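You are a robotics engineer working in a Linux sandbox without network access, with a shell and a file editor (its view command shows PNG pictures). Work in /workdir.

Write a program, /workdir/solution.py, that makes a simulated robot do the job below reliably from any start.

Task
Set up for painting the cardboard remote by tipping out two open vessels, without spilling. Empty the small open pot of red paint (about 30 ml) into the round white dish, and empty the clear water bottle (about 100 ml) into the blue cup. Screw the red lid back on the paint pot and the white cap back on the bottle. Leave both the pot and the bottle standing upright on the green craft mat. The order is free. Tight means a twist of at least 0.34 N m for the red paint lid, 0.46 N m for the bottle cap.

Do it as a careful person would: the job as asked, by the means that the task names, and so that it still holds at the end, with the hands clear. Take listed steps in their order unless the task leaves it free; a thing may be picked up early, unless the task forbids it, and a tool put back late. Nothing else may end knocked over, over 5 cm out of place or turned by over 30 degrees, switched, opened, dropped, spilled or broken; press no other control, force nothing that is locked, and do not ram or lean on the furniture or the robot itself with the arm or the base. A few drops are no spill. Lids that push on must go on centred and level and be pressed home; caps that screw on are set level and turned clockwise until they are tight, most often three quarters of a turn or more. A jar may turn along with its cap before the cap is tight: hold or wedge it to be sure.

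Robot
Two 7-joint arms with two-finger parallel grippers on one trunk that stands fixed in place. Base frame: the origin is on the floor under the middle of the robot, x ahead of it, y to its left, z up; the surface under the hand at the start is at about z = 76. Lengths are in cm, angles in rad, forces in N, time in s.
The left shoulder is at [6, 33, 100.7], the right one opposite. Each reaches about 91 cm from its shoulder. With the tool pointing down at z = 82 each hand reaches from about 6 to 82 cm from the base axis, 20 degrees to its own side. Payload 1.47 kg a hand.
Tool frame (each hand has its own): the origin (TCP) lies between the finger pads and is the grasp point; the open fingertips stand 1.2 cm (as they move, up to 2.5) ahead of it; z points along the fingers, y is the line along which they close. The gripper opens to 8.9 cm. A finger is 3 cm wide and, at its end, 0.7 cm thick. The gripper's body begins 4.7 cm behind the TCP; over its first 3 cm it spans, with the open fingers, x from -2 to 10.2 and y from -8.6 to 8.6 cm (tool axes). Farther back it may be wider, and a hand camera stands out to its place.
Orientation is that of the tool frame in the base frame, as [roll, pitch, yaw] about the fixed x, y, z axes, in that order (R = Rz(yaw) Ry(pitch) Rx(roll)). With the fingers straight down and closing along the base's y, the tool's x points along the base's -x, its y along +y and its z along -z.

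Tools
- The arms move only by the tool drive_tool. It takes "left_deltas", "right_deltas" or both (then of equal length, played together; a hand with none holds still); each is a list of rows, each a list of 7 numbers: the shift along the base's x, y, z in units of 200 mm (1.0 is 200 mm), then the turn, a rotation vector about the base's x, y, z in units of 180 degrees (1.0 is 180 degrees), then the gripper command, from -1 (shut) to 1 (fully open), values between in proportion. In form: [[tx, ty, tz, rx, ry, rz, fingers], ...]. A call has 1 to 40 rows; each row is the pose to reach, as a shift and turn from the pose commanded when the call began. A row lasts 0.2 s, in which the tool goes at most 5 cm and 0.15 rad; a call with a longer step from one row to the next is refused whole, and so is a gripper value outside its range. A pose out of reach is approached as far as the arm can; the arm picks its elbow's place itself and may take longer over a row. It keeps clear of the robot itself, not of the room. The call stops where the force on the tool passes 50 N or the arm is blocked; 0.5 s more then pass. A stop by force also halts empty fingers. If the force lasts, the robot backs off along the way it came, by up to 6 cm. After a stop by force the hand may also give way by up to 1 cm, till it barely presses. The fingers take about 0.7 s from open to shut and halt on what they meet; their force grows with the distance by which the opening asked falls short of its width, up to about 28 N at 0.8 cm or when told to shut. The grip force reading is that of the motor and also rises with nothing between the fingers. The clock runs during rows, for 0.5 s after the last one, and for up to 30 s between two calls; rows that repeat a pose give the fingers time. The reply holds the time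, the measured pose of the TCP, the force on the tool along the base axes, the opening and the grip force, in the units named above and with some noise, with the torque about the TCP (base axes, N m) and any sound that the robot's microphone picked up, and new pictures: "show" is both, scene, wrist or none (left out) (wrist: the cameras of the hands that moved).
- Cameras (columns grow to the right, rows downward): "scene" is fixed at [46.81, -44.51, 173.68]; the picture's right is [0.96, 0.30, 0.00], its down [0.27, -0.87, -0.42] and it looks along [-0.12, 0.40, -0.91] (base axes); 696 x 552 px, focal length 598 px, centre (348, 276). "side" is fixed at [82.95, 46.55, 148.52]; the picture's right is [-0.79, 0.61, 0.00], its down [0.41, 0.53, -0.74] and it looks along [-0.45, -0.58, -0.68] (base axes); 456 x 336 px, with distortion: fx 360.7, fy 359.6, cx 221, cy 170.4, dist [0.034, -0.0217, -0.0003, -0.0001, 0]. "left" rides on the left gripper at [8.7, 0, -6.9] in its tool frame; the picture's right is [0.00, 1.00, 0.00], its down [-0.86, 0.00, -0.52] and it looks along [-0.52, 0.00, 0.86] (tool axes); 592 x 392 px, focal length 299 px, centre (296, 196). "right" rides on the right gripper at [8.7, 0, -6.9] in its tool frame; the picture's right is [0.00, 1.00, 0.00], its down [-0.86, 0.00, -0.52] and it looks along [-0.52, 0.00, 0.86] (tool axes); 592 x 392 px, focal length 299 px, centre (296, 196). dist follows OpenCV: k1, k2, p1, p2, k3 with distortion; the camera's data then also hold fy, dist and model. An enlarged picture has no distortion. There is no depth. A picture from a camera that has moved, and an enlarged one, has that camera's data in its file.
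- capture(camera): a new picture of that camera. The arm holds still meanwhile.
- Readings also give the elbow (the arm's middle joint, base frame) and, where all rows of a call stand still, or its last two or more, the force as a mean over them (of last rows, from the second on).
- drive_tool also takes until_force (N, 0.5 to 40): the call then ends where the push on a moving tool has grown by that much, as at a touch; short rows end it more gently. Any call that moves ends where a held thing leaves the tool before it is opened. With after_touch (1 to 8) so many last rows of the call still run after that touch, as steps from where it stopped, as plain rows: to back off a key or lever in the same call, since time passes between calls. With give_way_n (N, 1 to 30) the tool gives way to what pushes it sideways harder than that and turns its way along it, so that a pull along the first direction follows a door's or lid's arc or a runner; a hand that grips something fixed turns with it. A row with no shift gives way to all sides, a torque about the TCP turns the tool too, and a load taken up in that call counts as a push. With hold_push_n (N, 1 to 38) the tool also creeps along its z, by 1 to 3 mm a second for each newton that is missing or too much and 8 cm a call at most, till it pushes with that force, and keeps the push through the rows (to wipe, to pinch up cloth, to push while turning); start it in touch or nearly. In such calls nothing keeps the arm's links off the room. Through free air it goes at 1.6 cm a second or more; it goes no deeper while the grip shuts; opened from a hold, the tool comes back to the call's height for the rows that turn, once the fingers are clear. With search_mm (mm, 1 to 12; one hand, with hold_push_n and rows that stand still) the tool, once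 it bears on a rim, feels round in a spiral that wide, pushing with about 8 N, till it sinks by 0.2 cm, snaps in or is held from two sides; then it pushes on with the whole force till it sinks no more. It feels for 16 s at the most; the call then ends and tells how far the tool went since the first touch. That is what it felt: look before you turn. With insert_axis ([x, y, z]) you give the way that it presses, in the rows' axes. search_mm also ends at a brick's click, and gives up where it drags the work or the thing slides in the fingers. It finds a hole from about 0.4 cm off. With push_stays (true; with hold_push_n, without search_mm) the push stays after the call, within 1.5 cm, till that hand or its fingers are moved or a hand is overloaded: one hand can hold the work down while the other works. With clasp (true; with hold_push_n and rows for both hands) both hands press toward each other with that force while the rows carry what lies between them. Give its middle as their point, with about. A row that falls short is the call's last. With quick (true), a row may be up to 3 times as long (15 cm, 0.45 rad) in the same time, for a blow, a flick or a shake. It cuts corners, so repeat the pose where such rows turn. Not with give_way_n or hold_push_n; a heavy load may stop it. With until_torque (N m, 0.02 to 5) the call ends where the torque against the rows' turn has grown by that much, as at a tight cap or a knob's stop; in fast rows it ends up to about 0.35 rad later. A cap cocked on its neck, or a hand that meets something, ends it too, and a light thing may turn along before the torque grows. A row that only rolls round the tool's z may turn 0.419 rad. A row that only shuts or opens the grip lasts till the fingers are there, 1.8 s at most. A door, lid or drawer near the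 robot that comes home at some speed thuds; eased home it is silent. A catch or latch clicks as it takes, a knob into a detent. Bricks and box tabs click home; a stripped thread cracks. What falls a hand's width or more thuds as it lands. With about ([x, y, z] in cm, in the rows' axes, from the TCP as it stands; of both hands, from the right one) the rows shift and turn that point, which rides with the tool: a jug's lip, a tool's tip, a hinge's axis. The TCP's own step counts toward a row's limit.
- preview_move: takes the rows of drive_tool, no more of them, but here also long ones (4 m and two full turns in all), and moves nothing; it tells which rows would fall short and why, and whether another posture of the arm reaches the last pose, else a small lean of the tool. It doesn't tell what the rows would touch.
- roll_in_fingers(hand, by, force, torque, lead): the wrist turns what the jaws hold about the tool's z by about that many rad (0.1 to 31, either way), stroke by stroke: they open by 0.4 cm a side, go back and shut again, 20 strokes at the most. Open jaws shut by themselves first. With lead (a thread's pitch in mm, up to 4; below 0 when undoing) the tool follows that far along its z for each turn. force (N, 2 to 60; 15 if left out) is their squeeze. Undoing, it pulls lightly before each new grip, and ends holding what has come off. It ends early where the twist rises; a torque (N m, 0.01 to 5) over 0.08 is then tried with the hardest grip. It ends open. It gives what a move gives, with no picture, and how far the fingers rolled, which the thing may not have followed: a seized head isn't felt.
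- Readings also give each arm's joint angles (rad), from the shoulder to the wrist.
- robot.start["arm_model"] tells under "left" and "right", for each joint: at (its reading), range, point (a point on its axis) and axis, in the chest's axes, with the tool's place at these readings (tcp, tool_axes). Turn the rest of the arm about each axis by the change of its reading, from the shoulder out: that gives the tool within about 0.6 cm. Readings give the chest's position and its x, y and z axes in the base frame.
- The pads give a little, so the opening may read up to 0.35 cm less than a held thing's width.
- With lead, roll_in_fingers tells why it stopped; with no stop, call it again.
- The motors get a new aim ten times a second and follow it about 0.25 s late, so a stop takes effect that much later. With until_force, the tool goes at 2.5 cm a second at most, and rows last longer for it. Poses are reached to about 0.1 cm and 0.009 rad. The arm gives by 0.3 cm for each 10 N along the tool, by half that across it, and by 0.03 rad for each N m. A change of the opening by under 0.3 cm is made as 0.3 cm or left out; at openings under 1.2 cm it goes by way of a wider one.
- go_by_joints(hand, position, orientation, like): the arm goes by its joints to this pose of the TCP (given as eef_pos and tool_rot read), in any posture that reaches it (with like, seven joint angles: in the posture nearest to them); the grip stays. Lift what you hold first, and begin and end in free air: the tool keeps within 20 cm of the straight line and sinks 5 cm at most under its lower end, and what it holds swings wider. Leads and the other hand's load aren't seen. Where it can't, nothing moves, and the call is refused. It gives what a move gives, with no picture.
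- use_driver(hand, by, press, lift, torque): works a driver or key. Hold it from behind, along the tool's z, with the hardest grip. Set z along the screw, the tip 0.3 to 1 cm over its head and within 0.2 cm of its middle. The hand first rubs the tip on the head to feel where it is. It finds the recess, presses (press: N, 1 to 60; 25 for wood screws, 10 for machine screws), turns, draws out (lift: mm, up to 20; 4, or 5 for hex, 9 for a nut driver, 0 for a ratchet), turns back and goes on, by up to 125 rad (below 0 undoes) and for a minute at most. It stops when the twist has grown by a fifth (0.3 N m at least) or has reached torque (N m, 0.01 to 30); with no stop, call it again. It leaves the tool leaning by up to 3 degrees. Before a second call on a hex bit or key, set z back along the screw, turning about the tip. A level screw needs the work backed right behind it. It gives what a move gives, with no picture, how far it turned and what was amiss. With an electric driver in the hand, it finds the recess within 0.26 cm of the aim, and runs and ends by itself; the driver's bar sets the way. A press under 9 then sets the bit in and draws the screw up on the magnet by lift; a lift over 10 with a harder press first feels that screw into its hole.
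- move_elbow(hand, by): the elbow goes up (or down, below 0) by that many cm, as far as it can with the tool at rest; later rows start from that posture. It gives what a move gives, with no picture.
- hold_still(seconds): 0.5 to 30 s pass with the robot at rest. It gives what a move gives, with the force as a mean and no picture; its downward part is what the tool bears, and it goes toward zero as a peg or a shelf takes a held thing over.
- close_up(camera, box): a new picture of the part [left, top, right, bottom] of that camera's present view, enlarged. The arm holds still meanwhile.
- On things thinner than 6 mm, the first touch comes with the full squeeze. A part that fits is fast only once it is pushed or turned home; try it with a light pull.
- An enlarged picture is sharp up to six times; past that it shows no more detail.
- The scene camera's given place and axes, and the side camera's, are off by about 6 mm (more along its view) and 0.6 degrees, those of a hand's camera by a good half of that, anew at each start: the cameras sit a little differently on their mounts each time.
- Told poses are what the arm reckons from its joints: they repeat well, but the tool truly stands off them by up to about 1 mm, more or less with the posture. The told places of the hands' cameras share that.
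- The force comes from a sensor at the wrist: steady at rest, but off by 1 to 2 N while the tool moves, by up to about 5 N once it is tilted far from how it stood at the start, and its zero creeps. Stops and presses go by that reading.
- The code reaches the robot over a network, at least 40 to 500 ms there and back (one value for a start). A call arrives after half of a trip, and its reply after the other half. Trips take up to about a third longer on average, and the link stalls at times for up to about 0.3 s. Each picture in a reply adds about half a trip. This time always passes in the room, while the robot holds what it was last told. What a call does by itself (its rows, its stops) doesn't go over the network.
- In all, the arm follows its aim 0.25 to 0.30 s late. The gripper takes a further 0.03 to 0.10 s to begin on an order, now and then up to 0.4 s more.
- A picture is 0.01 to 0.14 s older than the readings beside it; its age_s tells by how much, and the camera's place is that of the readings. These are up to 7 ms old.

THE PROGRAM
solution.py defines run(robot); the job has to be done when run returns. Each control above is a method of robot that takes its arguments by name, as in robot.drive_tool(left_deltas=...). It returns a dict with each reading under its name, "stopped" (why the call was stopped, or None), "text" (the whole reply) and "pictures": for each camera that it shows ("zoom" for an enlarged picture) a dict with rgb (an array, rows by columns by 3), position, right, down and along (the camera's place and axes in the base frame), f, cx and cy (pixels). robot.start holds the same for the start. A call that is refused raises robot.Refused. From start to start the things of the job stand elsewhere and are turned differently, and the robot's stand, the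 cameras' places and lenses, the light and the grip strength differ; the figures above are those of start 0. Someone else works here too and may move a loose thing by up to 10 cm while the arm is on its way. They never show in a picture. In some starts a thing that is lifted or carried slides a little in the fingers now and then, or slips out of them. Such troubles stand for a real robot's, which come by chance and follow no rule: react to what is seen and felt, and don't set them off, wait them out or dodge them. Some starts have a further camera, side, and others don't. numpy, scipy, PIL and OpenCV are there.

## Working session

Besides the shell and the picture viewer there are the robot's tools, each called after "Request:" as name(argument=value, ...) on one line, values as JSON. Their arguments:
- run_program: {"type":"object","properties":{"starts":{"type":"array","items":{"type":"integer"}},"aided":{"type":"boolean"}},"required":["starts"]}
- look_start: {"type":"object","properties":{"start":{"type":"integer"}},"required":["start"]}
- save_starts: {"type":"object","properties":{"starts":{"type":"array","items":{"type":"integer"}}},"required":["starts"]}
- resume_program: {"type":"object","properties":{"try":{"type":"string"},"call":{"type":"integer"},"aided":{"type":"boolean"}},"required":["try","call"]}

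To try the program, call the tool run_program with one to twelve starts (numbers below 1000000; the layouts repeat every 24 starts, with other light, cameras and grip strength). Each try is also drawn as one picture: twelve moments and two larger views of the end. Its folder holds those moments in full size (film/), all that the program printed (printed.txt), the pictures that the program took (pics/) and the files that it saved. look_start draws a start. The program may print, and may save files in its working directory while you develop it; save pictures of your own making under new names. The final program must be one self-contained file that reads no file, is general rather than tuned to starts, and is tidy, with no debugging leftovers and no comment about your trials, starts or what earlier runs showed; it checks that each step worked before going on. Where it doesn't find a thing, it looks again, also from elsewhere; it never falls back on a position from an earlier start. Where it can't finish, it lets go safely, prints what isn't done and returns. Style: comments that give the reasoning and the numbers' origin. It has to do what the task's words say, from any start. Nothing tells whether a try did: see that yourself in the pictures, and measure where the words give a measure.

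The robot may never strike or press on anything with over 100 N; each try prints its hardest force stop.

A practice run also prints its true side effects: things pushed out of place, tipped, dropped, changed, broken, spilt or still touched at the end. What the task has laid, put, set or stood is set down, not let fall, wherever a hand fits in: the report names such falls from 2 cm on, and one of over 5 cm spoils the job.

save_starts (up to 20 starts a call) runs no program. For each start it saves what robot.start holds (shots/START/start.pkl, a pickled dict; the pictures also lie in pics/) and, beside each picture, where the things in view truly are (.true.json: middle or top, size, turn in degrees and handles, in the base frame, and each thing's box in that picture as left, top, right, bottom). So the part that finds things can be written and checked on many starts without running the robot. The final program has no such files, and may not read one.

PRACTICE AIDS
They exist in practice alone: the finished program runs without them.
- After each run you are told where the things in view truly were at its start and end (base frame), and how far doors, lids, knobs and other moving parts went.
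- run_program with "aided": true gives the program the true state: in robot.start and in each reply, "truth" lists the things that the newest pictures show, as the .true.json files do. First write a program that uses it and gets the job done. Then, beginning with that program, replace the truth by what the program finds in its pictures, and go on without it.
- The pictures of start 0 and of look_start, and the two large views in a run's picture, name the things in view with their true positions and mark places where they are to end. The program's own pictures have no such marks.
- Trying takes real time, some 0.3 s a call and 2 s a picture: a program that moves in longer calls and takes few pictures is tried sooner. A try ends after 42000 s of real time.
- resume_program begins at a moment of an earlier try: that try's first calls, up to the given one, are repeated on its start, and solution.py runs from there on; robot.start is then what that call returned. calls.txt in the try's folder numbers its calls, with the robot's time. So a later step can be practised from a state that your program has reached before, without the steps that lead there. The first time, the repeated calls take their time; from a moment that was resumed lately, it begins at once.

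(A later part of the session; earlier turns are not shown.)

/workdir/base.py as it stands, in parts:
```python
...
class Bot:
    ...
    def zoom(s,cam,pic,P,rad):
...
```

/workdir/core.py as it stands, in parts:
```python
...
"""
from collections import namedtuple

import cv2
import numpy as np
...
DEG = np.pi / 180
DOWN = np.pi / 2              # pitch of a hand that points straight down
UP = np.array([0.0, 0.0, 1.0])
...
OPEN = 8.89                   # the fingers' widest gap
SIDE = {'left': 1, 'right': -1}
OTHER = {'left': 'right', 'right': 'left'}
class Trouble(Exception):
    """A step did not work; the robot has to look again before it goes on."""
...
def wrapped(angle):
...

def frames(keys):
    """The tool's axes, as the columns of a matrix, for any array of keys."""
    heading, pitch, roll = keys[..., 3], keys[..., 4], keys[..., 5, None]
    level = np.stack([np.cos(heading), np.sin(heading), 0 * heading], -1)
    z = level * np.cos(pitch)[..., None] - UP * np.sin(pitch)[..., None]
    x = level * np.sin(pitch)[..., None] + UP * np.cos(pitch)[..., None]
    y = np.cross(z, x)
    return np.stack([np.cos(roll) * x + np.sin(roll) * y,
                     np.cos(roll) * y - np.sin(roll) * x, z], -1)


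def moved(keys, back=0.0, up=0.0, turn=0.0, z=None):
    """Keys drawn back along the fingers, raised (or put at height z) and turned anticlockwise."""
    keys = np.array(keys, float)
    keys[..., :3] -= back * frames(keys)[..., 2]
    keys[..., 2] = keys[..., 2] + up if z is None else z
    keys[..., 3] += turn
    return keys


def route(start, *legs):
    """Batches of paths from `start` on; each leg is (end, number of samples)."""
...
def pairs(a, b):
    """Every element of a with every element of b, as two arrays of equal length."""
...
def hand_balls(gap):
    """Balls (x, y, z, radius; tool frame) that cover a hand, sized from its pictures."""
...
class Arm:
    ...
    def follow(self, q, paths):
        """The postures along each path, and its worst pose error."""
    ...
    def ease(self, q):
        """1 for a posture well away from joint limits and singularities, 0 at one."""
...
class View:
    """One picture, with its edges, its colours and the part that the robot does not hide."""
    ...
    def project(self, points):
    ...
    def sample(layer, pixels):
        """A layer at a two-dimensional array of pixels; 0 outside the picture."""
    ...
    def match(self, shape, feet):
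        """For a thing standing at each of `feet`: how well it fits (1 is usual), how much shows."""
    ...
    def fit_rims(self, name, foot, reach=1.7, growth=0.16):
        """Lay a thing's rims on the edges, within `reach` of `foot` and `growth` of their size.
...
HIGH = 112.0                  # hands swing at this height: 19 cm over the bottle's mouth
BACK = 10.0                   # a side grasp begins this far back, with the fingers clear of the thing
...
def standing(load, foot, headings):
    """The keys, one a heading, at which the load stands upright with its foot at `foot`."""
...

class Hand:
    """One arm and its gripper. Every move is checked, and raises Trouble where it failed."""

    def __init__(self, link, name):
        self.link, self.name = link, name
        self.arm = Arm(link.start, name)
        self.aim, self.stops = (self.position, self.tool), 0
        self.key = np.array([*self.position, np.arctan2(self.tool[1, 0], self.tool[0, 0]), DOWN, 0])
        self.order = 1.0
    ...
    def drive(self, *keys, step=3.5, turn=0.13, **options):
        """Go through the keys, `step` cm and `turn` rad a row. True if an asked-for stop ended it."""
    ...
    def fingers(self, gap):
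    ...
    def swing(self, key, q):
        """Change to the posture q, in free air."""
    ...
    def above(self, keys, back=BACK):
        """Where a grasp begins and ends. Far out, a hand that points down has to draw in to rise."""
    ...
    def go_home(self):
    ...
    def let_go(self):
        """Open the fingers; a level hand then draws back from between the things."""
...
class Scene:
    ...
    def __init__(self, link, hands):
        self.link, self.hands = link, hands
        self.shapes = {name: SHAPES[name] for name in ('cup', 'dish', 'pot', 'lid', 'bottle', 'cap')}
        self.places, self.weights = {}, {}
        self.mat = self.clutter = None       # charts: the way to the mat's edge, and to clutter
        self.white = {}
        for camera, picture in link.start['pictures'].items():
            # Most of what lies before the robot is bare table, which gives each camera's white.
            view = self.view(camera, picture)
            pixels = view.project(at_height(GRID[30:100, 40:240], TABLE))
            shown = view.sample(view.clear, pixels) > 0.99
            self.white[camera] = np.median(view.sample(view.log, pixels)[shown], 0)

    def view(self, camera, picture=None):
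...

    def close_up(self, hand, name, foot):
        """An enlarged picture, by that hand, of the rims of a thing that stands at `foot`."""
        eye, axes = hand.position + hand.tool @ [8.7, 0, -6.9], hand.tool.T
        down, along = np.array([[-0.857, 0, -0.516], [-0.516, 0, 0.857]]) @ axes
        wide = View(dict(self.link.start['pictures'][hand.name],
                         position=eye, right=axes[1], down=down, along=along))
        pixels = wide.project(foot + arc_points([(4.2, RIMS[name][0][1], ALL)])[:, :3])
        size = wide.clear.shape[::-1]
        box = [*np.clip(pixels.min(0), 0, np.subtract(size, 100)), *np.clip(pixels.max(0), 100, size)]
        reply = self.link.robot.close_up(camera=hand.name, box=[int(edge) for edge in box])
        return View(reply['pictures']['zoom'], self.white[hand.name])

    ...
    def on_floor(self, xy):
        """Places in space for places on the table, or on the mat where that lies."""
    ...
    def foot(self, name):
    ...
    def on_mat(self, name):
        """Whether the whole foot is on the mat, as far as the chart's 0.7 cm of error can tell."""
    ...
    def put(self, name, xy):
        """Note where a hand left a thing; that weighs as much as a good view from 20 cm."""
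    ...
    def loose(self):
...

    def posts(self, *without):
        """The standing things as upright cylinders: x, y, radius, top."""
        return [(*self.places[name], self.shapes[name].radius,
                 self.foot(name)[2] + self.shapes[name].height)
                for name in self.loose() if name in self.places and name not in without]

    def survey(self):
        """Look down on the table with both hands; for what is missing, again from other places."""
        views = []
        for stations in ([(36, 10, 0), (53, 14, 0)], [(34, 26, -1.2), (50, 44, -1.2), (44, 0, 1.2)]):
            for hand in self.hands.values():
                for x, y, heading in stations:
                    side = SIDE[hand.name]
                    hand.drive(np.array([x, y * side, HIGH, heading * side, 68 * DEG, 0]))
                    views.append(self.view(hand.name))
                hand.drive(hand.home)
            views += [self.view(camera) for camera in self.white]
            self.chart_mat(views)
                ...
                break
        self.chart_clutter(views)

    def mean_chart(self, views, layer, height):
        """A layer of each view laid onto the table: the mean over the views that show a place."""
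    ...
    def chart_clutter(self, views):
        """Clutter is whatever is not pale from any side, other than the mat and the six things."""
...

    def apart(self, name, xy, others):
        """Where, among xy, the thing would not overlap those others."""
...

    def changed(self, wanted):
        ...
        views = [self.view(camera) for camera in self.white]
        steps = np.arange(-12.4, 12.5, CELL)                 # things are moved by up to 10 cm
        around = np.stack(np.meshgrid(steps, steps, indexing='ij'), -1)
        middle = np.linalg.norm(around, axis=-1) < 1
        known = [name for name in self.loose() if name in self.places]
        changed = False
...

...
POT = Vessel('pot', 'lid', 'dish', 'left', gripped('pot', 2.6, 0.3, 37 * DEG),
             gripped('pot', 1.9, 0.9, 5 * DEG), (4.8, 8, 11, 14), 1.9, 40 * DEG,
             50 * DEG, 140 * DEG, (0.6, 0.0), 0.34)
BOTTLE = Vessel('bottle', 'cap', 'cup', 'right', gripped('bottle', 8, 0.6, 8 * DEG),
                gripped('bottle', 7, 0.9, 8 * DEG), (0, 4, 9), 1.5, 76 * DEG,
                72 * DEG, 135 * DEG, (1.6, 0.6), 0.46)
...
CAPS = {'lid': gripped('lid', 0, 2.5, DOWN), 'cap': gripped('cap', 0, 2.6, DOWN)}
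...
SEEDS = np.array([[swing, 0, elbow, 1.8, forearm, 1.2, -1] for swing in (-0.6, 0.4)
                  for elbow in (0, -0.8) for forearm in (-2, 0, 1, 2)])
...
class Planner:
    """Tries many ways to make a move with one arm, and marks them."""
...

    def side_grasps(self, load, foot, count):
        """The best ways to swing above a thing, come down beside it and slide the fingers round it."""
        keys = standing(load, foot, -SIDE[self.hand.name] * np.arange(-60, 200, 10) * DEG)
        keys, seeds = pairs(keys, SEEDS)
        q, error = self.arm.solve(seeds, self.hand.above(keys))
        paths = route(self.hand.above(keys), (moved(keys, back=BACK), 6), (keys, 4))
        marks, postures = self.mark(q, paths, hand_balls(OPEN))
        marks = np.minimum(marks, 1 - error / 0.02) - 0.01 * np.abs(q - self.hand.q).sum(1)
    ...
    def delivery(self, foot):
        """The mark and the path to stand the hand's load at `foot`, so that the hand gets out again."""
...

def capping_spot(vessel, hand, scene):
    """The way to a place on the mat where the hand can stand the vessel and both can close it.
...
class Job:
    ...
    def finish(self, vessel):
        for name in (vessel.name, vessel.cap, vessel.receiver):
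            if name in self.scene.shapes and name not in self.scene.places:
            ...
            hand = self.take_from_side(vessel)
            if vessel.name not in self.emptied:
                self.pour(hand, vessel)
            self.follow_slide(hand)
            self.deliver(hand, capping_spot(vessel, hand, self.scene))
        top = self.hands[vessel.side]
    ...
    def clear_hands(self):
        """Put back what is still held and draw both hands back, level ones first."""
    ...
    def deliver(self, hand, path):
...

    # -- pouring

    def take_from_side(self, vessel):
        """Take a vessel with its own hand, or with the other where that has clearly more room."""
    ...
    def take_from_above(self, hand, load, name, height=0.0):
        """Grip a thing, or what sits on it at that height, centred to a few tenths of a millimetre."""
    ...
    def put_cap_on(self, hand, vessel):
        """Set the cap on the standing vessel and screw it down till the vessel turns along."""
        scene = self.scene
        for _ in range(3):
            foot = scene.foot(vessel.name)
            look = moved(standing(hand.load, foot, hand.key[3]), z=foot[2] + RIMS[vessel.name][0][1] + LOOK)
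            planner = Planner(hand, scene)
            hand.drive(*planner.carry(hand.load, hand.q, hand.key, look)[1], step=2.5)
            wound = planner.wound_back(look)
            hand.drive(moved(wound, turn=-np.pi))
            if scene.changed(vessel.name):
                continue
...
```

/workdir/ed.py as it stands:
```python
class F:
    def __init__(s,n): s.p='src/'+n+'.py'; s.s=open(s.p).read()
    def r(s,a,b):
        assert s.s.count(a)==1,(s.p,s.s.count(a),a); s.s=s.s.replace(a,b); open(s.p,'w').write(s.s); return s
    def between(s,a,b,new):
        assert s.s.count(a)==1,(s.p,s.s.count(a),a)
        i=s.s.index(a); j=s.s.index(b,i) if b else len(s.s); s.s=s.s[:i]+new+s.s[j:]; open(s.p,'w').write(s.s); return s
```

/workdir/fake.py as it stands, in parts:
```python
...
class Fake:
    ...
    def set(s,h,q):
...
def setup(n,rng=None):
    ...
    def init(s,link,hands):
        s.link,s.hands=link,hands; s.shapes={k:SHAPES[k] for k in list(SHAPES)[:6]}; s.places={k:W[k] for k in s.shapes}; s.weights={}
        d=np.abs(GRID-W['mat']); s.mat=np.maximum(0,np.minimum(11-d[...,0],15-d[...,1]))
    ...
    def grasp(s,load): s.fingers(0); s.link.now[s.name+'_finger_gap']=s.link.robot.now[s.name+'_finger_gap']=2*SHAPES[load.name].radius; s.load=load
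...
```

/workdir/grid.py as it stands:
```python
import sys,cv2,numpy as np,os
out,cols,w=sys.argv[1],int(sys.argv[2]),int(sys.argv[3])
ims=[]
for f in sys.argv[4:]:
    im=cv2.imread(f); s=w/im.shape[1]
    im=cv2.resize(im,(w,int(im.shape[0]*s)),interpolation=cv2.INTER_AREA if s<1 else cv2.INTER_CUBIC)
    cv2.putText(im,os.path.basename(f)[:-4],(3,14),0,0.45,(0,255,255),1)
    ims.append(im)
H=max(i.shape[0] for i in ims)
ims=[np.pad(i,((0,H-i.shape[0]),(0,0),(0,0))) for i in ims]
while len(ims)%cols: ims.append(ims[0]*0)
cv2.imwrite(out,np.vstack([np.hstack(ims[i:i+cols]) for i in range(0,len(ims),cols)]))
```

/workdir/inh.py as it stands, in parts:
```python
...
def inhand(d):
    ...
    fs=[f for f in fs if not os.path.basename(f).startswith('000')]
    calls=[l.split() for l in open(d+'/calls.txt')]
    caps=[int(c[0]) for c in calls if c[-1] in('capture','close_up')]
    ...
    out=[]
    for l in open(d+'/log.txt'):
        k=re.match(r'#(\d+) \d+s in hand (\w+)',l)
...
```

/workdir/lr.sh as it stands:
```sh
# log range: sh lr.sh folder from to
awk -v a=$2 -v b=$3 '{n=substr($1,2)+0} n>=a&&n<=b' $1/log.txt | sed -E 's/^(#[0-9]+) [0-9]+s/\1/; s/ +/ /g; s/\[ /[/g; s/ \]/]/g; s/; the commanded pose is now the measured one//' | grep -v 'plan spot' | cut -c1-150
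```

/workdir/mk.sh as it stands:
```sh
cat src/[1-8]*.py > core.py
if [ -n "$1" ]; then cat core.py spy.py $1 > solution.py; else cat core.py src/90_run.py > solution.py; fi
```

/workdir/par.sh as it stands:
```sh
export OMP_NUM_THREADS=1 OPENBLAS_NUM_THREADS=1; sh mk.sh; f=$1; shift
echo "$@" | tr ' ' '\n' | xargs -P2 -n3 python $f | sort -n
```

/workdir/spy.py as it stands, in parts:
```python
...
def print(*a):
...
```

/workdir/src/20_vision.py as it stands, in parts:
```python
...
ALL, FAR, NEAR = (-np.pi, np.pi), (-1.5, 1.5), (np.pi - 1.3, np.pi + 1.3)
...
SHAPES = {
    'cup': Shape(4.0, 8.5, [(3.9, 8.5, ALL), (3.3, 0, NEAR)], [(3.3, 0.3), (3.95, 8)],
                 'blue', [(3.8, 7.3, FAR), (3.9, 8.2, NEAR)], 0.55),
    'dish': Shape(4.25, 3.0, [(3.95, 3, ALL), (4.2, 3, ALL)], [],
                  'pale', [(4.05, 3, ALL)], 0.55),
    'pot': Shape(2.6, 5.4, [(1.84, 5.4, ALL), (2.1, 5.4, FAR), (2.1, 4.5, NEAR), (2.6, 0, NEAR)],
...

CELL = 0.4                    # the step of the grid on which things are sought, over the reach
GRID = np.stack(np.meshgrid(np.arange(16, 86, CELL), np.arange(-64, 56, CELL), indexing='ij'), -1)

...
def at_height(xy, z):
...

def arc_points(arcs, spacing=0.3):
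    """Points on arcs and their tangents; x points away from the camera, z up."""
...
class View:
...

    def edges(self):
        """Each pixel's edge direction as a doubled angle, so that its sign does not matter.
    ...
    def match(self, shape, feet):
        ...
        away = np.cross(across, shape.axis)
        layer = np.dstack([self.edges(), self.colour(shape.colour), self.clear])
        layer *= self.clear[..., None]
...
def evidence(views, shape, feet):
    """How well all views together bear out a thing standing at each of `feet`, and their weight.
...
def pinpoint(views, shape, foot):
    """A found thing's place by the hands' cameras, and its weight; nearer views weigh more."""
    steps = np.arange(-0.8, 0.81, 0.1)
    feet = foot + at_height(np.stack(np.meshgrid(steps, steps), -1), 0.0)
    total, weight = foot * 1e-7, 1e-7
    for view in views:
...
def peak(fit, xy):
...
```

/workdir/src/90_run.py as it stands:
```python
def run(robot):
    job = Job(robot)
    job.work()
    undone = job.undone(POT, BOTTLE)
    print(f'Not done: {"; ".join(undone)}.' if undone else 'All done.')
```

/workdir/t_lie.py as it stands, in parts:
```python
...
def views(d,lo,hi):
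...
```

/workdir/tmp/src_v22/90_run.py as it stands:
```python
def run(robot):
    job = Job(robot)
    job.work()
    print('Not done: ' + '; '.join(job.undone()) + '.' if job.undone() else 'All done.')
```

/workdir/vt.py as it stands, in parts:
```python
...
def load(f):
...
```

```bash
cd /workdir && python - <<'EOF'
from ed import F
h=F('10_head')
h.r("from collections import namedtuple\n","from collections import namedtuple\nfrom functools import cached_property\n")
h.r('''def frames(keys):
    """The tool's axes, as the columns of a matrix, for any array of keys."""
    heading, pitch, roll = keys[..., 3], keys[..., 4], keys[..., 5, None]
    level = np.stack([np.cos(heading), np.sin(heading), 0 * heading], -1)
''','''def toward(heading):
    return np.stack([np.cos(heading), np.sin(heading), 0 * heading], -1)


def frames(keys):
    """The tool's axes, as the columns of a matrix, for any array of keys."""
    level, pitch, roll = toward(keys[..., 3]), keys[..., 4], keys[..., 5, None]
''')
h.r('''def moved(keys''','''def angles(tools):
    """Heading, pitch and roll of tools with those axes."""
    return np.stack([np.arctan2(tools[..., 1, 2], tools[..., 0, 2]), np.arcsin(-tools[..., 2, 2]),
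                     np.arctan2(-tools[..., 2, 1], tools[..., 2, 0])], -1)


def moved(keys''')
v=F('20_vision')
v.r("    def edges(self):","    @cached_property\n    def edges(self):").r("self.edges(),","self.edges,")
v.r("""
CELL = 0.4 ""","""# A vessel on its side, open or shut. Of the bottle little more than collar and label shows then.
LYING = {'pot': SHAPES['pot']._replace(arcs=[(2.6, 0, NEAR), (2.6, 3.6, NEAR), (2.2, 5.5, NEAR)]),
         'bottle': SHAPES['bottle']._replace(arcs=[(1.85, 14.8, ALL), (3.2, 5.5, ALL), (2.8, 10, ALL)],
                                             tints=[(2.2, 6.5, ALL), (2, 9, ALL)], usual=0.3)}

CELL = 0.4 """)
v.r('''def arc_points(''','''def square(reach, step):
    """A grid of offsets out to `reach` on every side."""
    steps = np.arange(-reach, reach + step / 2, step)
    return np.stack(np.meshgrid(steps, steps, indexing='ij'), -1)


def arc_points(''')
v.r("""    steps = np.arange(-0.8, 0.81, 0.1)
    feet = foot + at_height(np.stack(np.meshgrid(steps, steps), -1), 0.0)
""","""    feet = foot + at_height(square(0.8, 0.1), 0.0)
""")
s=F('40_scene')
s.r("""        steps = np.arange(-12.4, 12.5, CELL)                 # things are moved by up to 10 cm
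        around = np.stack(np.meshgrid(steps, steps, indexing='ij'), -1)
""","""        around = square(12.4, CELL)                          # things are moved by up to 10 cm
""")
s.r("""        self.places, self.weights = {}, {}
""","""        self.places, self.weights = {}, {}
        self.fallen = {}                     # of a vessel on its side: its middle, and its heading
""")
s.r("""                break
        self.chart_clutter(views)
""","""                break
        self.fallen = {}
        for name in LYING.keys() - self.places.keys():
            self.find_fallen(name, views[-10:], GRID, np.arange(0, 360, 12) * DEG)
        self.chart_clutter(views)
""")
s.between("    def posts(self","    def survey",'''    def posts(self, *without):
        """The loose things as upright cylinders: x, y, radius, top. A fallen one makes three."""
        posts = [(*self.places[name], self.shapes[name].radius,
                  self.foot(name)[2] + self.shapes[name].height)
                 for name in self.loose() if name in self.places and name not in without]
        for name in self.fallen.keys() - set(without):
            (middle, heading), (radius, height) = self.fallen[name], SHAPES[name][:2]
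            posts += [(*(middle + part * height * toward(heading))[:2], radius, middle[2] + radius)
                      for part in (-0.35, 0, 0.35)]
        return posts

''')
s.r('''    def apart(self''','''    def find_fallen(self, name, views, xy, headings):
        """Seek a vessel on its side, its middle among xy and its mouth toward one of the headings."""
        shape = LYING[name]
        middles = self.on_floor(xy) + shape.radius * UP
        fits = np.array([evidence(views, shape._replace(axis=axis), middles - shape.height / 2 * axis)[0]
                         for axis in toward(headings)]) * self.apart(name, xy, self.places)
        best = np.argmax(fits.max((1, 2)))
        print('lying', name, fits.max(), peak(fits[best], middles), headings[best] / DEG)
        if fits.max() > self.FOUND:
            self.fallen[name] = peak(fits[best], middles), headings[best]
        return fits.max() > self.FOUND

    def free_place(self):
        """A place that both hands reach, clear of all things and of the mat's edge."""
        room = np.minimum(self.clutter, 3 + self.mat + CELL * ndimage.distance_transform_edt(self.mat == 0))
        for x, y, radius, _ in self.posts():
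            room = np.minimum(room, np.linalg.norm(GRID - [x, y], axis=-1) - radius)
        return self.on_floor(peak(np.minimum(room, 8) - 0.25 * np.linalg.norm(GRID - [50, 0], axis=-1), GRID))

    def apart(self''')
p=F('50_plan')
p.between("    def side_grasps","        keys, seeds = pairs(keys, SEEDS)",'''    def side_grasps(self, load, foot, count):
        headings = -SIDE[self.hand.name] * np.arange(-60, 200, 10) * DEG
        return self.grasps(standing(load, foot, headings), count)

    def grasps(self, keys, count):
        """The best ways to swing above a thing, come down beside it and slide the fingers round it."""
''')
r=F('30_rig')
r.r('''class Hand:''','''def across(load, middle, heading, lean):
    """The key at which a hand has a lying vessel as `load`, leaning about its axis to reach far."""
    axis = toward(heading)
    tool = (Rotation.from_rotvec(lean * axis).as_matrix()
            @ frames(np.array([0, 0, 0, heading, load.pitch + DOWN, 0])))
    position = middle - SHAPES[load.name].height / 2 * axis - tool @ load.foot
    balls = hand_balls(OPEN)
    lowest = (balls[:, :3] @ tool[2] - balls[:, 3]).min()
    position[2] = max(position[2], middle[2] - SHAPES[load.name].radius - lowest)
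    return np.array([*position, *angles(tool)])


class Hand:''')
j=F('60_job')
j.between("        for name in (vessel.name, vessel.cap, vessel.receiver):","            if vessel.name not in self.emptied:\n                self.pour",'''        scene = self.scene
        if vessel.name in scene.fallen:
            self.stand_up(vessel)
        for name in (vessel.name, vessel.cap, vessel.receiver):
            if name in scene.shapes and name not in scene.places:
                raise Trouble(f'the {name} was not found')
        if vessel.name not in self.emptied or not scene.on_mat(vessel.name):
            hand = self.take_from_side(vessel)
''')
j.r("capping_spot(vessel, hand, self.scene)","capping_spot(vessel, hand, scene)")
j.r('''    # -- pouring
''','''    # -- what has slipped out

    def stand_up(self, vessel):
        """Take a vessel that lies on its side across its body, and stand it on the mat."""
        scene, name = self.scene, vessel.name
        middle, heading = scene.fallen[name]
        ways = [(Planner(hand, scene, name).grasps([across(vessel.grip, middle, heading, lean)], 1)[0],
                 hand, lean) for hand in self.hands.values() for lean in np.arange(-30, 31, 10) * DEG]
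        reach, hand, lean = max(ways, key=lambda way: way[0].mark - 0.5 * abs(way[2]))
        print('stand up', hand.name, reach.mark, lean / DEG)
        if reach.mark < 0:
            raise Trouble(f'the fallen {name} is out of reach')
        hand.swing(hand.above(reach.key), reach.q_above)
        hand.drive(moved(reach.key, back=BACK))
        if not scene.find_fallen(name, [scene.view(camera) for camera in scene.white],
                                 middle[:2] + square(3, 0.2), heading + np.arange(-12, 13, 2) * DEG):
            raise Trouble(f'the fallen {name} could not be made out from close by')
        key = across(vessel.grip, *scene.fallen[name], lean)
        key[3:] = reach.key[3:] + wrapped(key[3:] - reach.key[3:])
        hand.drive(moved(key, back=BACK - 3))
        if hand.drive(key, step=0.5, until_force=6) and np.linalg.norm((hand.key - key)[:3]) > 1:
            raise Trouble(f'the fingers met something on the way to the {name}')
        hand.grasp(vessel.grip)
        scene.put(name, scene.fallen.pop(name)[0])
        hand.drive(moved(key, back=BACK), hand.above(key), step=2)
        hand.go_home()
        hand.drive(np.array([*hand.key[:4], vessel.grip.pitch, 0]))
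        self.deliver(hand, capping_spot(vessel, hand, scene))

    def turn_over(self, giver):
        """Pass an upturned cap to the other hand, which so has it by its top, and put it down."""
        taker, name = self.hands[OTHER[giver.name]], giver.load.name
        back = CAPS[name].foot[2] - SHAPES[name].height / 2
        # Each hand rolls by 45 degrees, so that their fingers pass between each other.
        offered, taken = (moved([42, 0, HIGH, -DOWN * SIDE[hand.name], 0, 45 * DEG], back=back)
                          for hand in (giver, taker))
        giver.go_home()
        giver.drive(offered, step=2)
        taker.fingers(2 * SHAPES[name].radius + 1.6)
        taker.drive(moved(taken, back=4))
        if taker.drive(taken, step=0.4, until_force=5):
            raise Trouble(f'the hands met in passing the {name}')
        taker.grasp(CAPS[name])
        giver.let_go()
        giver.go_home()
        taker.drive(np.array([*taken[:4], DOWN, 0]))
        self.deliver(taker, Planner(taker, self.scene).delivery(self.scene.free_place())[1])

    # -- pouring
''')
EOF
cat > e10.py <<'EOF'
def run(robot):
    job=Job(Spy(robot)); job.clear_hands(); job.scene.survey()
    for rep in range(2):
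      for v in (POT,BOTTLE):
        h=job.hands[v.side]
        try:
            job.take_from_above(h,CAPS[v.cap],v.cap); job.turn_over(h)
        except Trouble as t: print('TROUBLE',t); job.clear_hands()
      if not rep: job.scene.survey()
EOF
cat > t_flip.py <<'EOF'
from fake import *
import builtins
for n in map(int,sys.argv[1:]):
    out=setup(n%24); r=Fake(n%24); job=Job(r); sc=job.scene; sc.fallen={}; job.clear_hands(); E=[]
    o=r.drive_tool
    def d(**k): x=o(**k); E.append(min(h.arm.ease(x[h.name+'_joint angles'][None])[0] for h in job.hands.values())); return x
    r.drive_tool=d; s=''
    for v in (POT,BOTTLE):
        h=job.hands[v.side]; job.take_from_above(h,CAPS[v.cap],v.cap); E.clear(); job.turn_over(h); s+=' %.2f %s'%(min(E),sc.places[v.cap])
    print(n,s)
EOF
sed -i 's/s.weights={}/s.weights={}; s.fallen={}/' fake.py
sh par.sh t_flip.py 0 1 2 3 4 5
```

```text
0  0.19 [48.8  5.2] 0.18 [39.2  1.2]
1  0.19 [47.6  7.2] 0.19 [40.4 -6. ]
2  0.19 [53.2  0.8] 0.19 [46.   8.4]
3  0.19 [49.6 -0. ] 0.19 [60.  0.]
4  0.19 [54.  -3.6] 0.18 [54.4  9.6]
5  0.19 [52.8 -5.6] 0.18 [42.8 -8.4]
```

```bash
cd /workdir && cat > t_flip2.py <<'EOF'
from fake import *
setup(0); r=Fake(0); job=Job(r); job.clear_hands()
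for x in (30,36,42,50,58):
  for z in (102,112):
   for roll in (45,-45):
    s=''
    for h in job.hands.values():
        k=moved([x,0,z,-DOWN*SIDE[h.name],0,roll*DEG],back=1.9); q,e=h.arm.follow(h.q,route(h.key,(k,12)))
        s+='  %.2f %s'%(h.arm.ease(q[0]).min(),q[0,-1])
    print(x,z,roll,s)
print(h.q)
EOF
python t_flip2.py
```

```text
30 102 45   0.00 [ 0.85 -0.48 -0.5   2.87  1.75  1.15 -3.05]  1.00 [ 0.61 -0.44 -0.27  2.88  1.79  1.26 -1.72]
30 102 -45   1.00 [ 0.61 -0.44 -0.27  2.88  1.79  1.26 -1.72]  0.00 [ 0.85 -0.49 -0.5   2.87  1.75  1.15 -3.05]
30 112 45   0.44 [ 0.76 -0.74 -0.31  2.79  1.67  1.02 -2.94]  1.00 [ 0.51 -0.7  -0.12  2.79  1.72  1.18 -1.35]
30 112 -45   1.00 [ 0.51 -0.7  -0.12  2.79  1.72  1.18 -1.35]  0.44 [ 0.76 -0.74 -0.31  2.79  1.67  1.02 -2.94]
36 102 45   0.00 [ 0.88 -0.25 -0.61  2.68  1.72  1.29 -3.05]  1.00 [ 0.63 -0.22 -0.37  2.69  1.74  1.35 -1.73]
36 102 -45   1.00 [ 0.63 -0.22 -0.37  2.69  1.74  1.35 -1.73]  0.00 [ 0.88 -0.25 -0.61  2.68  1.72  1.29 -3.05]
36 112 45   0.23 [ 0.81 -0.51 -0.45  2.61  1.63  1.12 -3.  ]  1.00 [ 0.56 -0.46 -0.25  2.62  1.67  1.23 -1.42]
36 112 -45   1.00 [ 0.56 -0.46 -0.25  2.62  1.67  1.23 -1.42]  0.23 [ 0.81 -0.51 -0.45  2.62  1.63  1.12 -3.  ]
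42 102 45   0.00 [ 0.86 -0.02 -0.65  2.49  1.72  1.43 -3.05]  1.00 [ 0.63 -0.02 -0.43  2.49  1.73  1.44 -1.7 ]
42 102 -45   1.00 [ 0.63 -0.02 -0.43  2.49  1.73  1.44 -1.7 ]  0.00 [ 0.86 -0.02 -0.66  2.49  1.72  1.43 -3.05]
42 112 45   0.19 [ 0.82 -0.28 -0.55  2.43  1.63  1.26 -3.01]  1.00 [ 0.59 -0.25 -0.35  2.43  1.66  1.32 -1.43]
42 112 -45   1.00 [ 0.59 -0.25 -0.35  2.43  1.66  1.32 -1.43]  0.19 [ 0.82 -0.28 -0.56  2.43  1.63  1.25 -3.01]
50 102 45   0.00 [ 0.77  0.25 -0.64  2.22  1.77  1.59 -3.05]  1.00 [ 0.59  0.23 -0.46  2.22  1.75  1.55 -1.63]
50 102 -45   1.00 [ 0.59  0.23 -0.46  2.22  1.75  1.55 -1.63]  0.00 [ 0.77  0.25 -0.65  2.22  1.77  1.59 -3.05]
50 112 45   0.31 [ 0.78  0.03 -0.62  2.16  1.68  1.45 -2.98]  1.00 [ 0.6   0.03 -0.44  2.16  1.67  1.44 -1.41]
50 112 -45   1.00 [ 0.6   0.03 -0.44  2.16  1.67  1.44 -1.41]  0.31 [ 0.79  0.03 -0.62  2.16  1.68  1.45 -2.98]
58 102 45   0.00 [ 0.63  0.49 -0.59  1.92  1.83  1.68 -3.05]  1.00 [ 0.52  0.46 -0.46  1.91  1.79  1.63 -1.53]
58 102 -45   1.00 [ 0.52  0.46 -0.45  1.91  1.79  1.63 -1.53]  0.00 [ 0.63  0.49 -0.59  1.92  1.83  1.68 -3.05]
58 112 45   0.61 [ 0.67  0.32 -0.61  1.86  1.77  1.6  -2.9 ]  1.00 [ 0.55  0.3  -0.47  1.86  1.73  1.56 -1.34]
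58 112 -45   1.00 [ 0.55  0.3  -0.47  1.86  1.73  1.56 -1.34]  0.61 [ 0.67  0.32 -0.62  1.86  1.77  1.6  -2.9 ]
[ 0.26 -0.53 -0.63  2.15  0.65  1.56 -1.72]
```

```bash
cd /workdir && python - <<'EOF'
from ed import F
j=F('60_job')
j.r("# Each hand rolls by 45 degrees, so that their fingers pass between each other.","# The right hand rolls by a quarter turn, so that the two pairs of fingers interlace.")
j.r("""        offered, taken = (moved([42, 0, HIGH, -DOWN * SIDE[hand.name], 0, 45 * DEG], back=back)
                          for hand in (giver, taker))
""","""        facing = {'left': [-90 * DEG, 0, 0], 'right': [90 * DEG, 0, 90 * DEG]}
        offered, taken = (moved([42, 0, HIGH, *facing[hand.name]], back=back) for hand in (giver, taker))
""")
EOF
sh par.sh t_flip.py 0 1 2 ; sh mk.sh e10.py
```

```text
0  1.00 [48.8  5.2] 1.00 [39.2  1.2]
1  1.00 [47.6  7.2] 1.00 [40.4 -6. ]
2  1.00 [53.2  0.8] 1.00 [46.   8.4]/workdir/t_flip.py:6: UserWarning: Gimbal lock detected. Setting third angle to zero since it is not possible to uniquely determine all angles.
  def d(**k): x=o(**k); E.append(min(h.arm.ease(x[h.name+'_joint angles'][None])[0] for h in job.hands.values())); return x
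```

Request:
run_program(starts=[4,6,7], aided=true)

```text
start 4: the program ran to its end; ended at 444 s after 164 calls; force stops 0; side effects: none; picture: runs/023_start4/film.png
truly, at the start (base frame, cm): red paint pot middle [42.8, 33.0, 78.7], turned 30.0 degrees; mixing dish middle [43.8, 3.3, 77.5], turned -138.0 degrees; green craft mat top [65.1, 3.4, 76.3], turned 95.0 degrees; water bottle middle [58.3, -33.8, 84.4], turned 104.0 degrees; brush water cup middle [39.3, -19.0, 80.3], turned 158.0 degrees; red paint lid middle [36.7, 18.6, 76.6], turned -86.0 degrees
truly, at the end (base frame, cm): red paint pot middle [42.8, 33.0, 78.7], turned 30.0 degrees; mixing dish middle [43.8, 3.3, 77.5], turned -138.0 degrees; green craft mat top [65.1, 3.4, 76.3], turned 95.0 degrees; water bottle middle [58.3, -33.8, 84.4], turned 104.0 degrees; brush water cup middle [39.3, -19.0, 80.3], turned 158.0 degrees; card offcut middle [61.5, 30.9, 76.5], turned -61.0 degrees

start 6: the program ran to its end; ended at 352 s after 153 calls; force stops 0; side effects: water bottle/cap on the floor; picture: runs/023_start6/film.png
truly, at the start (base frame, cm): red paint pot middle [29.5, 6.1, 78.7], turned -166.0 degrees; mixing dish middle [40.6, 7.1, 77.5], turned -1.0 degrees; green craft mat top [62.2, -1.9, 76.3], turned -96.0 degrees; water bottle middle [39.6, -38.7, 84.4], turned -154.0 degrees; brush water cup middle [25.5, -19.5, 80.3], turned -23.0 degrees; bottle cap middle [50.3, -25.9, 76.8], turned -96.0 degrees; red paint lid middle [31.3, 16.1, 76.6], turned -96.0 degrees; card offcut middle [58.5, 19.9, 76.5], turned 34.0 degrees; green craft mat middle [62.2, -1.9, 76.1], turned -97.0 degrees; card offcut middle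 [62.5, 19.2, 76.5], turned -26.0 degrees; card offcut middle [57.8, 24.1, 76.5], turned -71.0 degrees; scrap tray middle [61.9, 21.7, 77.5], turned -96.0 degrees; remote shell middle [56.7, -46.1, 77.7], turned -74.0 degrees; cover panel middle [54.1, -46.4, 76.1], turned -74.0 degrees; card offcut middle [60.9, 23.0, 76.5], turned -116.0 degrees
truly, at the end (base frame, cm): red paint pot middle [29.5, 6.1, 78.7], turned -166.0 degrees; mixing dish middle [40.6, 7.1, 77.5], turned -1.0 degrees; green craft mat top [62.2, -1.9, 76.3], turned -96.0 degrees; water bottle middle [39.6, -38.7, 84.4], turned -154.0 degrees; brush water cup middle [25.5, -19.5, 80.3], turned -23.0 degrees; card offcut middle [57.8, 24.1, 76.5], turned -71.0 degrees; remote shell middle [56.7, -46.1, 77.7], turned -74.0 degrees; cover panel middle [54.1, -46.4, 76.1], turned -74.0 degrees; open glue tube middle [48.4, -51.3, 76.3], turned 153.0 degrees

start 7: the program ran to its end; ended at 358 s after 169 calls; force stops 0; side effects: none; picture: runs/023_start7/film.png
truly, at the start (base frame, cm): red paint pot middle [33.7, 30.4, 78.7], turned 51.0 degrees; mixing dish middle [43.8, 16.1, 77.5], turned 6.0 degrees; green craft mat top [63.3, -0.3, 76.3], turned -95.0 degrees; water bottle middle [40.5, -44.4, 84.4], turned 163.0 degrees; brush water cup middle [42.7, -17.1, 80.3], turned -162.0 degrees; red paint lid middle [32.1, 17.3, 76.6], turned -95.0 degrees; bottle cap middle [51.8, -24.4, 76.8], turned -95.0 degrees; card offcut middle [59.2, 21.5, 76.5], turned 35.0 degrees
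truly, at the end (base frame, cm): red paint pot middle [33.7, 30.4, 78.7], turned 51.0 degrees; mixing dish middle [43.8, 16.1, 77.5], turned 6.0 degrees; green craft mat top [63.3, -0.3, 76.3], turned -95.0 degrees; water bottle middle [40.5, -44.4, 84.4], turned 163.0 degrees; brush water cup middle [42.7, -17.1, 80.3], turned -162.0 degrees; card offcut middle [58.5, 25.7, 76.5], turned -70.0 degrees; remote shell middle [58.5, -44.6, 77.7], turned -73.0 degrees; open glue tube middle [50.3, -49.9, 76.3], turned 154.0 degrees; cover panel middle [55.9, -44.8, 76.1], turned -74.0 degrees
```

```bash
cd /workdir && for s in 4 6 7; do echo == $s; sh lr.sh runs/023_start$s 0 200 | grep -v -E 'plan top|in hand' ; done | cut -c1-170
```

```text
== 4
#18 survey cup 0.2 bottle 1.2 dish 0.4 lid 0.2 cap 0.6 pot 0.2 mat area 672 real 84
#24 wanted lid 0.66 2.38 0.66
#27 sight lid [36.74 18.72 76.] [36.71 18.73 76.] [36.62 18.45 76.] 0.99 1.00 0.86 0.90
#30 true lid world [36.7 18.6 76.6] -> left [0.01 -0.03 1.92] tilt 0 yaw -86.00
#31 true lid left [0.01 -0.03 1.92] -> world [36.7 18.6 76.6] tilt 0 yaw -86.00
#33 true lid world [36.7 18.6 76.6] -> left [0.06 -0.05 1.95] tilt 0 yaw -86.00
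#41 true lid left [0.06 -0.05 1.95] -> right [-0.14 0.05 1.95] tilt 90 yaw -180.00
#51 plan delivered at z 96.50 to [50. -7.2 78.5 1.57 1.57 0.]
#57 wanted cap 0.54 2.78 0.54
#60 sight cap [63.04 -19.36 76.] [62.5 -18.93 76.] [62.43 -20.31 76.] 1.04 1.04 0.65 0.66
#69 true cap world [62.5 -19.6 76.8] -> right [-0.06 0.01 1.69] tilt 55 yaw -7.00
#84 plan delivered at z 96.55 to [59.6 0.8 78.9 -1.57 1.57 0.]
#98 survey cup 0.2 dish 0.4 bottle 1.2 lid 0.5 cap 37.4 pot 0.2 mat area 672 real 573
#104 wanted lid 0.90 2.47 0.90
#107 sight lid [50.36 -7.17 76.] [50.08 -7.2 76.] [49.91 -7.47 76.] 1.00 1.00 0.80 0.81
#110 true lid right [-0.14 0.05 1.95] -> left [-0.07 -0.04 1.96] tilt 180 yaw -48.00
#110 true cap right [-0.06 0.01 1.69] -> world [59.6 0.9 77.1] tilt 180 yaw 86.00
#111 true lid left [-0.07 -0.04 1.96] -> world [50.1 -7.3 76.6] tilt 180 yaw -49.00
#113 true lid world [50.1 -7.3 76.6] -> left [0.08 0. 1.92] tilt 180 yaw -49.00
#121 true lid left [0.08 0. 1.92] -> right [-0.04 0.01 1.93] tilt 90 yaw 180.00
#128 true lid right [-0.04 0.01 1.93] -> world [50.1 -7.3 76.6] tilt 0 yaw -117.00
#131 plan delivered at z 96.50 to [50. -7.2 78.5 1.57 1.57 0.]
#137 wanted cap 0.54 2.29 0.54
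#140 sight cap [60.01 1.11 76.3] [59.72 1.53 76.3] [59.33 0.29 76.3] 1.05 1.05 0.81 0.76
#143 true cap world [59.6 0.9 77.1] -> right [-0.01 -0.02 1.77] tilt 180 yaw 86.00
#144 true cap right [-0.01 -0.02 1.77] -> world [59.6 0.9 77.1] tilt 180 yaw 86.00
#146 true cap world [59.6 0.9 77.1] -> right [0.06 0.04 1.8] tilt 180 yaw 86.00
#155 true cap right [0.06 0.04 1.8] -> left [-0.06 -0.01 1.92] tilt 90 yaw -180.00
#161 true cap left [-0.06 -0.01 1.92] -> world [59.6 0.9 77.1] tilt 0 yaw -101.00
#164 plan delivered at z 96.55 to [59.6 0.8 78.9 -1.57 1.57 0.]
== 6
#18 survey dish 0.1 lid 0.2 cup 0.1 bottle 0.4 cap 0.1 pot 0.5 mat area 652 real 79
#24 wanted lid 0.96 2.32 0.96
#27 sight lid [31. 16.37 76.] [30.96 16.47 76.] [31.53 15.86 76.] 1.00 1.00 0.90 0.90
#30 true lid world [31.3 16.1 76.6] -> left [-0.09 -0.04 1.9] tilt 0 yaw -96.00
#31 true lid left [-0.09 -0.04 1.9] -> world [31.3 16.1 76.6] tilt 0 yaw -96.00
#33 true lid world [31.3 16.1 76.6] -> left [0.03 -0.01 1.95] tilt 0 yaw -96.00
#41 true lid left [0.03 -0.01 1.95] -> right [0.02 -0.06 1.99] tilt 90 yaw 180.00
#48 true lid right [0.02 -0.06 1.99] -> world [55.9 -0.8 76.9] tilt 180 yaw -69.00
#51 plan delivered at z 96.50 to [56. -0.8 78.8 1.57 1.57 0.]
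#57 wanted cap 0.54 2.74 0.54
#60 sight cap [50.32 -25.76 76.] [50.49 -25.69 76.] [50.29 -26.1 76.] 0.95 0.96 0.65 0.67
#63 true cap world [50.3 -25.9 76.8] -> right [0.07 0.09 1.83] tilt 0 yaw -96.00
#64 true cap right [0.07 0.09 1.83] -> world [50.3 -25.9 76.8] tilt 0 yaw -96.00
#66 true cap world [50.3 -25.9 76.8] -> right [-0.1 0.02 1.8] tilt 0 yaw -96.00
#68 true cap right [-0.1 0.02 1.8] -> right [-0.11 -0.01 2.7] tilt 0 yaw -93.00
#75 true cap right [-0.11 -0.01 2.7] -> left [0.02 -0.04 1.03] tilt 90 yaw 1.00
#81 true cap left [0.02 -0.04 1.03] -> world [45.6 -4.1 76.8] tilt 180 yaw 83.00
#84 plan delivered at z 96.55 to [45.6 -4. 78.6 -1.57 1.57 0.]
#98 survey dish 0.1 cup 0.1 bottle 0.5 lid 0.3 cap 0.3 pot 0.5 mat area 652 real 522
#104 wanted lid 0.68 2.29 0.68
#107 sight lid [55.7 -0.72 76.3] [55.6 -0.55 76.3] [56.11 -1.02 76.3] 0.96 0.96 0.69 0.69
#110 true lid world [55.9 -0.8 76.9] -> left [-0.02 0.02 1.84] tilt 180 yaw -69.00
#111 true lid left [-0.02 0.02 1.84] -> world [55.9 -0.8 76.9] tilt 180 yaw -69.00
#113 true lid world [55.9 -0.8 76.9] -> left [0.03 -0.03 1.91] tilt 180 yaw -69.00
#121 true lid left [0.03 -0.03 1.91] -> right [-0.06 0.05 1.94] tilt 90 yaw -180.00
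#128 true lid right [-0.06 0.05 1.94] -> world [55.9 -0.9 76.9] tilt 0 yaw -99.00
#131 plan delivered at z 96.50 to [56. -0.8 78.8 1.57 1.57 0.]
#137 wanted cap 0.54 2.46 0.54
#140 sight cap [45.23 -3.9 76.] [45.68 -3.87 76.] [45.57 -4.18 76.] 0.85 0.85 0.73 0.73
#143 true cap world [45.6 -4.1 76.8] -> right [0.04 0.02 1.8] tilt 180 yaw 83.00
#144 true cap right [0.04 0.02 1.8] -> world [45.7 -4.1 76.8] tilt 180 yaw 83.00
#146 true cap world [45.7 -4.1 76.8] -> right [0.01 0.03 1.81] tilt 180 yaw 83.00
#150 true cap right [0.01 0.03 1.81] -> world [32.3 23.4 78.8] tilt 100 yaw -129.00
#150 STOP stopped in row 11 (right hand): the held thing left the tool
#150 heard: thud
#150 TROUBLE the cap slipped out of the right hand
#151 heard: thud, thud
== 7
#18 survey dish 0.2 cup 0.3 pot 0.6 lid 0.3 cap 0.3 bottle 0.9 mat area 657 real 65
#24 wanted lid 0.87 2.50 0.87
#27 sight lid [31.93 17.58 76.] [31.97 17.62 76.] [32.25 16.89 76.] 1.03 1.04 0.90 0.92
#30 true lid world [32.1 17.3 76.6] -> left [0.03 0.04 1.89] tilt 0 yaw -95.00
#31 true lid left [0.03 0.04 1.89] -> world [32.1 17.3 76.6] tilt 0 yaw -95.00
#33 true lid world [32.1 17.3 76.6] -> left [0.06 -0. 1.91] tilt 0 yaw -95.00
#41 true lid left [0.06 -0. 1.91] -> right [-0.01 -0.03 1.9] tilt 90 yaw -180.00
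#51 plan delivered at z 96.50 to [47.2 0.4 78.5 1.57 1.57 0.]
#57 wanted cap 0.63 2.68 0.63
#60 sight cap [51.95 -24.11 76.] [51.55 -23.76 76.] [52. -25.16 76.] 0.95 0.96 0.68 0.73
#69 true cap world [51.8 -24.4 76.8] -> right [0.07 0.02 1.75] tilt 55 yaw -22.00
#84 plan delivered at z 96.55 to [57.6 -0.4 78.9 -1.57 1.57 0.]
#98 survey dish 0.2 cup 0.2 lid 0.1 bottle 0.9 pot 0.4 cap 35.0 mat area 657 real 484
#104 wanted lid 0.78 2.42 0.78
#107 sight lid [47.26 0.66 76.] [47.15 0.8 76.] [47.47 0.02 76.] 1.04 1.04 0.81 0.80
#110 true lid right [-0.01 -0.03 1.9] -> left [0.02 -0.04 1.9] tilt 180 yaw -72.00
#110 true cap right [0.07 0.02 1.75] -> world [57.6 -0.4 77.1] tilt 180 yaw 102.00
#111 true lid left [0.02 -0.04 1.9] -> world [47.4 0.4 76.6] tilt 180 yaw -73.00
#113 true lid world [47.4 0.4 76.6] -> left [0.04 0.06 1.87] tilt 180 yaw -73.00
#117 true lid left [0.04 0.06 1.87] -> left [-0.36 -0. 1.94] tilt 90 yaw -180.00
#121 true lid left [-0.36 -0. 1.94] -> right [-0.02 0.03 1.89] tilt 90 yaw -180.00
#126 true lid right [-0.02 0.03 1.89] -> world [43.9 -1.1 76.6] tilt 180 yaw -13.00
#126 STOP stopped in row 12 (right hand): the held thing left the tool
#126 heard: thud
#126 TROUBLE the lid slipped out of the right hand
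#136 wanted cap 0.61 2.35 0.61
#136 changed cap True dish 0.3 cup 0.3 lid 0.9 bottle 0.9 pot 1.2 cap 0.4
#142 wanted cap 0.61 2.39 0.61
#145 sight cap [57.81 -0.03 76.3] [57.73 0.31 76.3] [57.45 -1.09 76.3] 0.96 0.96 0.75 0.73
#148 true cap world [57.6 -0.4 77.1] -> right [-0.02 -0.01 1.79] tilt 180 yaw 102.00
#149 true cap right [-0.02 -0.01 1.79] -> world [57.6 -0.4 77.1] tilt 180 yaw 102.00
#151 true cap world [57.6 -0.4 77.1] -> right [0.01 0.02 1.78] tilt 180 yaw 102.00
#160 true cap right [0.01 0.02 1.78] -> left [0.05 0.01 1.77] tilt 90 yaw 180.00
#164 true cap left [0.05 0.01 1.77] -> left [-0.04 0.06 2.66] tilt 0 yaw -116.00
#166 true cap left [-0.04 0.06 2.66] -> world [57.1 0.1 77.1] tilt 0 yaw -116.00
#169 plan delivered at z 96.55 to [57.2 -0. 78.9 -1.57 1.57 0.]
```

```bash
cd /workdir; python grid.py tmp/a.png 8 200 runs/023_start{4,6,7}/pics/*zoom.png
```

```text
(no output)
```

View /workdir/tmp/a.png

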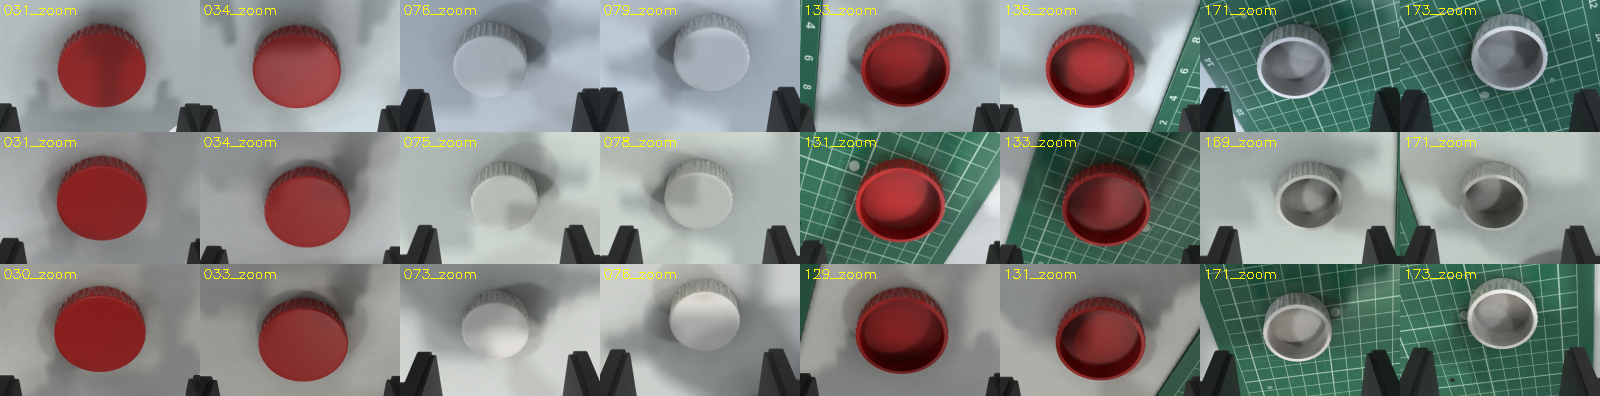

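```bash
cd /workdir && cat > t_up.py <<'EOF'
from core import *
import glob,re,os,vt
for d in sorted(glob.glob('runs/02[23]*')):
    Z=sorted(glob.glob(d+'/pics/*zoom.png')); C=[int(l.split()[0]) for l in open(d+'/calls.txt') if 'close_up' in l]; m=dict(zip(C,Z)); s=''
    for l in open(d+'/log.txt'):
        k=re.match(r'#(\d+) \d+s sight (lid|cap) \[(.*?)\]',l)
        if not k: continue
        c=C.index(int(k[1])); n=k[2]; s+='  '+n
        for f in Z[c-1:c+1]:
            v=View(vt.load(f[:-4])); foot,size,fit=v.fit_rims(n,np.array(k[3].split(),float))
            R,H=SHAPES[n][:2]; sp=toward(np.arctan2(*(foot-v.eye)[1::-1])+np.linspace(-1,1,20))
            red=v.sample(v.log[...,0].copy(),v.project(foot+H*UP+R*max(size,.96)*np.array([.93,.72])[:,None,None]*sp)).mean(1)
            s+=' %.2f'%(red[0]-red[1])
    print(d[5:],s)
EOF
python t_up.py
```

```text
022_start34   lid -0.02 0.00  cap 0.03 0.01
022_start35   lid 0.02 -0.03  cap 0.04 0.03
022_start36 
022_start37   lid 0.03 0.06  cap 0.02 -0.02
022_start38   lid -0.04 -0.02  cap 0.00 -0.00
022_start39   lid -0.08 -0.01  cap 0.03 -0.01
022_start40   lid -0.05 -0.00  lid -0.05 -0.00  cap 0.04 0.05
022_start41   lid -0.08 -0.01  cap 0.00 0.00
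022_start42   lid -0.06 -0.01  cap 0.03 0.06
022_start43   lid -0.05 -0.01  cap 0.01 -0.01
022_start44   lid -0.05 -0.01  cap 0.01 -0.01
022_start45   lid -0.02 -0.01
023_start4   lid 0.02 -0.02  cap 0.03 -0.01  lid 0.61 0.63  cap 0.76 0.51
023_start6   lid -0.03 0.00  cap 0.05 -0.02  lid 0.13 0.10  cap 0.65 0.73
023_start7   lid -0.02 -0.00  cap -0.02 -0.02  lid 0.68 0.68  cap 0.70 0.53
```

```bash
cd /workdir && python - <<'EOF'
s=open('t_up.py').read()
s=s.replace("R*max(size,.96)*np.array([.93,.72])[:,None,None]","R*np.arange(0,1.09,.04)[:,None,None]").replace("(red[0]-red[1])","(min(red[:18].max(),red[18:].max())-red[18])")
open('t_up.py','w').write(s)
EOF
python t_up.py
```

```text
022_start34   lid 0.00 0.05  cap 0.00 0.01
022_start35   lid 0.01 0.03  cap 0.01 0.05
022_start36 
022_start37   lid 0.01 -0.02  cap -0.00 0.00
022_start38   lid 0.00 0.00  cap 0.01 0.00
022_start39   lid 0.00 0.01  cap 0.03 0.00
022_start40   lid 0.00 0.04  lid 0.00 -0.00  cap 0.02 0.04
022_start41   lid 0.00 0.03  cap 0.04 0.04
022_start42   lid 0.00 0.03  cap 0.00 0.01
022_start43   lid 0.00 0.03  cap 0.03 0.00
022_start44   lid 0.00 0.02  cap 0.04 -0.00
022_start45   lid 0.00 0.03
023_start4   lid -0.00 -0.00  cap -0.01 -0.00  lid 0.68 0.72  cap 0.32 0.11
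023_start6   lid 0.00 0.01  cap 0.01 0.00  lid 0.82 0.61  cap 0.43 -0.03
023_start7   lid 0.00 0.01  cap 0.00 0.00  lid 0.85 0.68  cap 0.39 0.01
```

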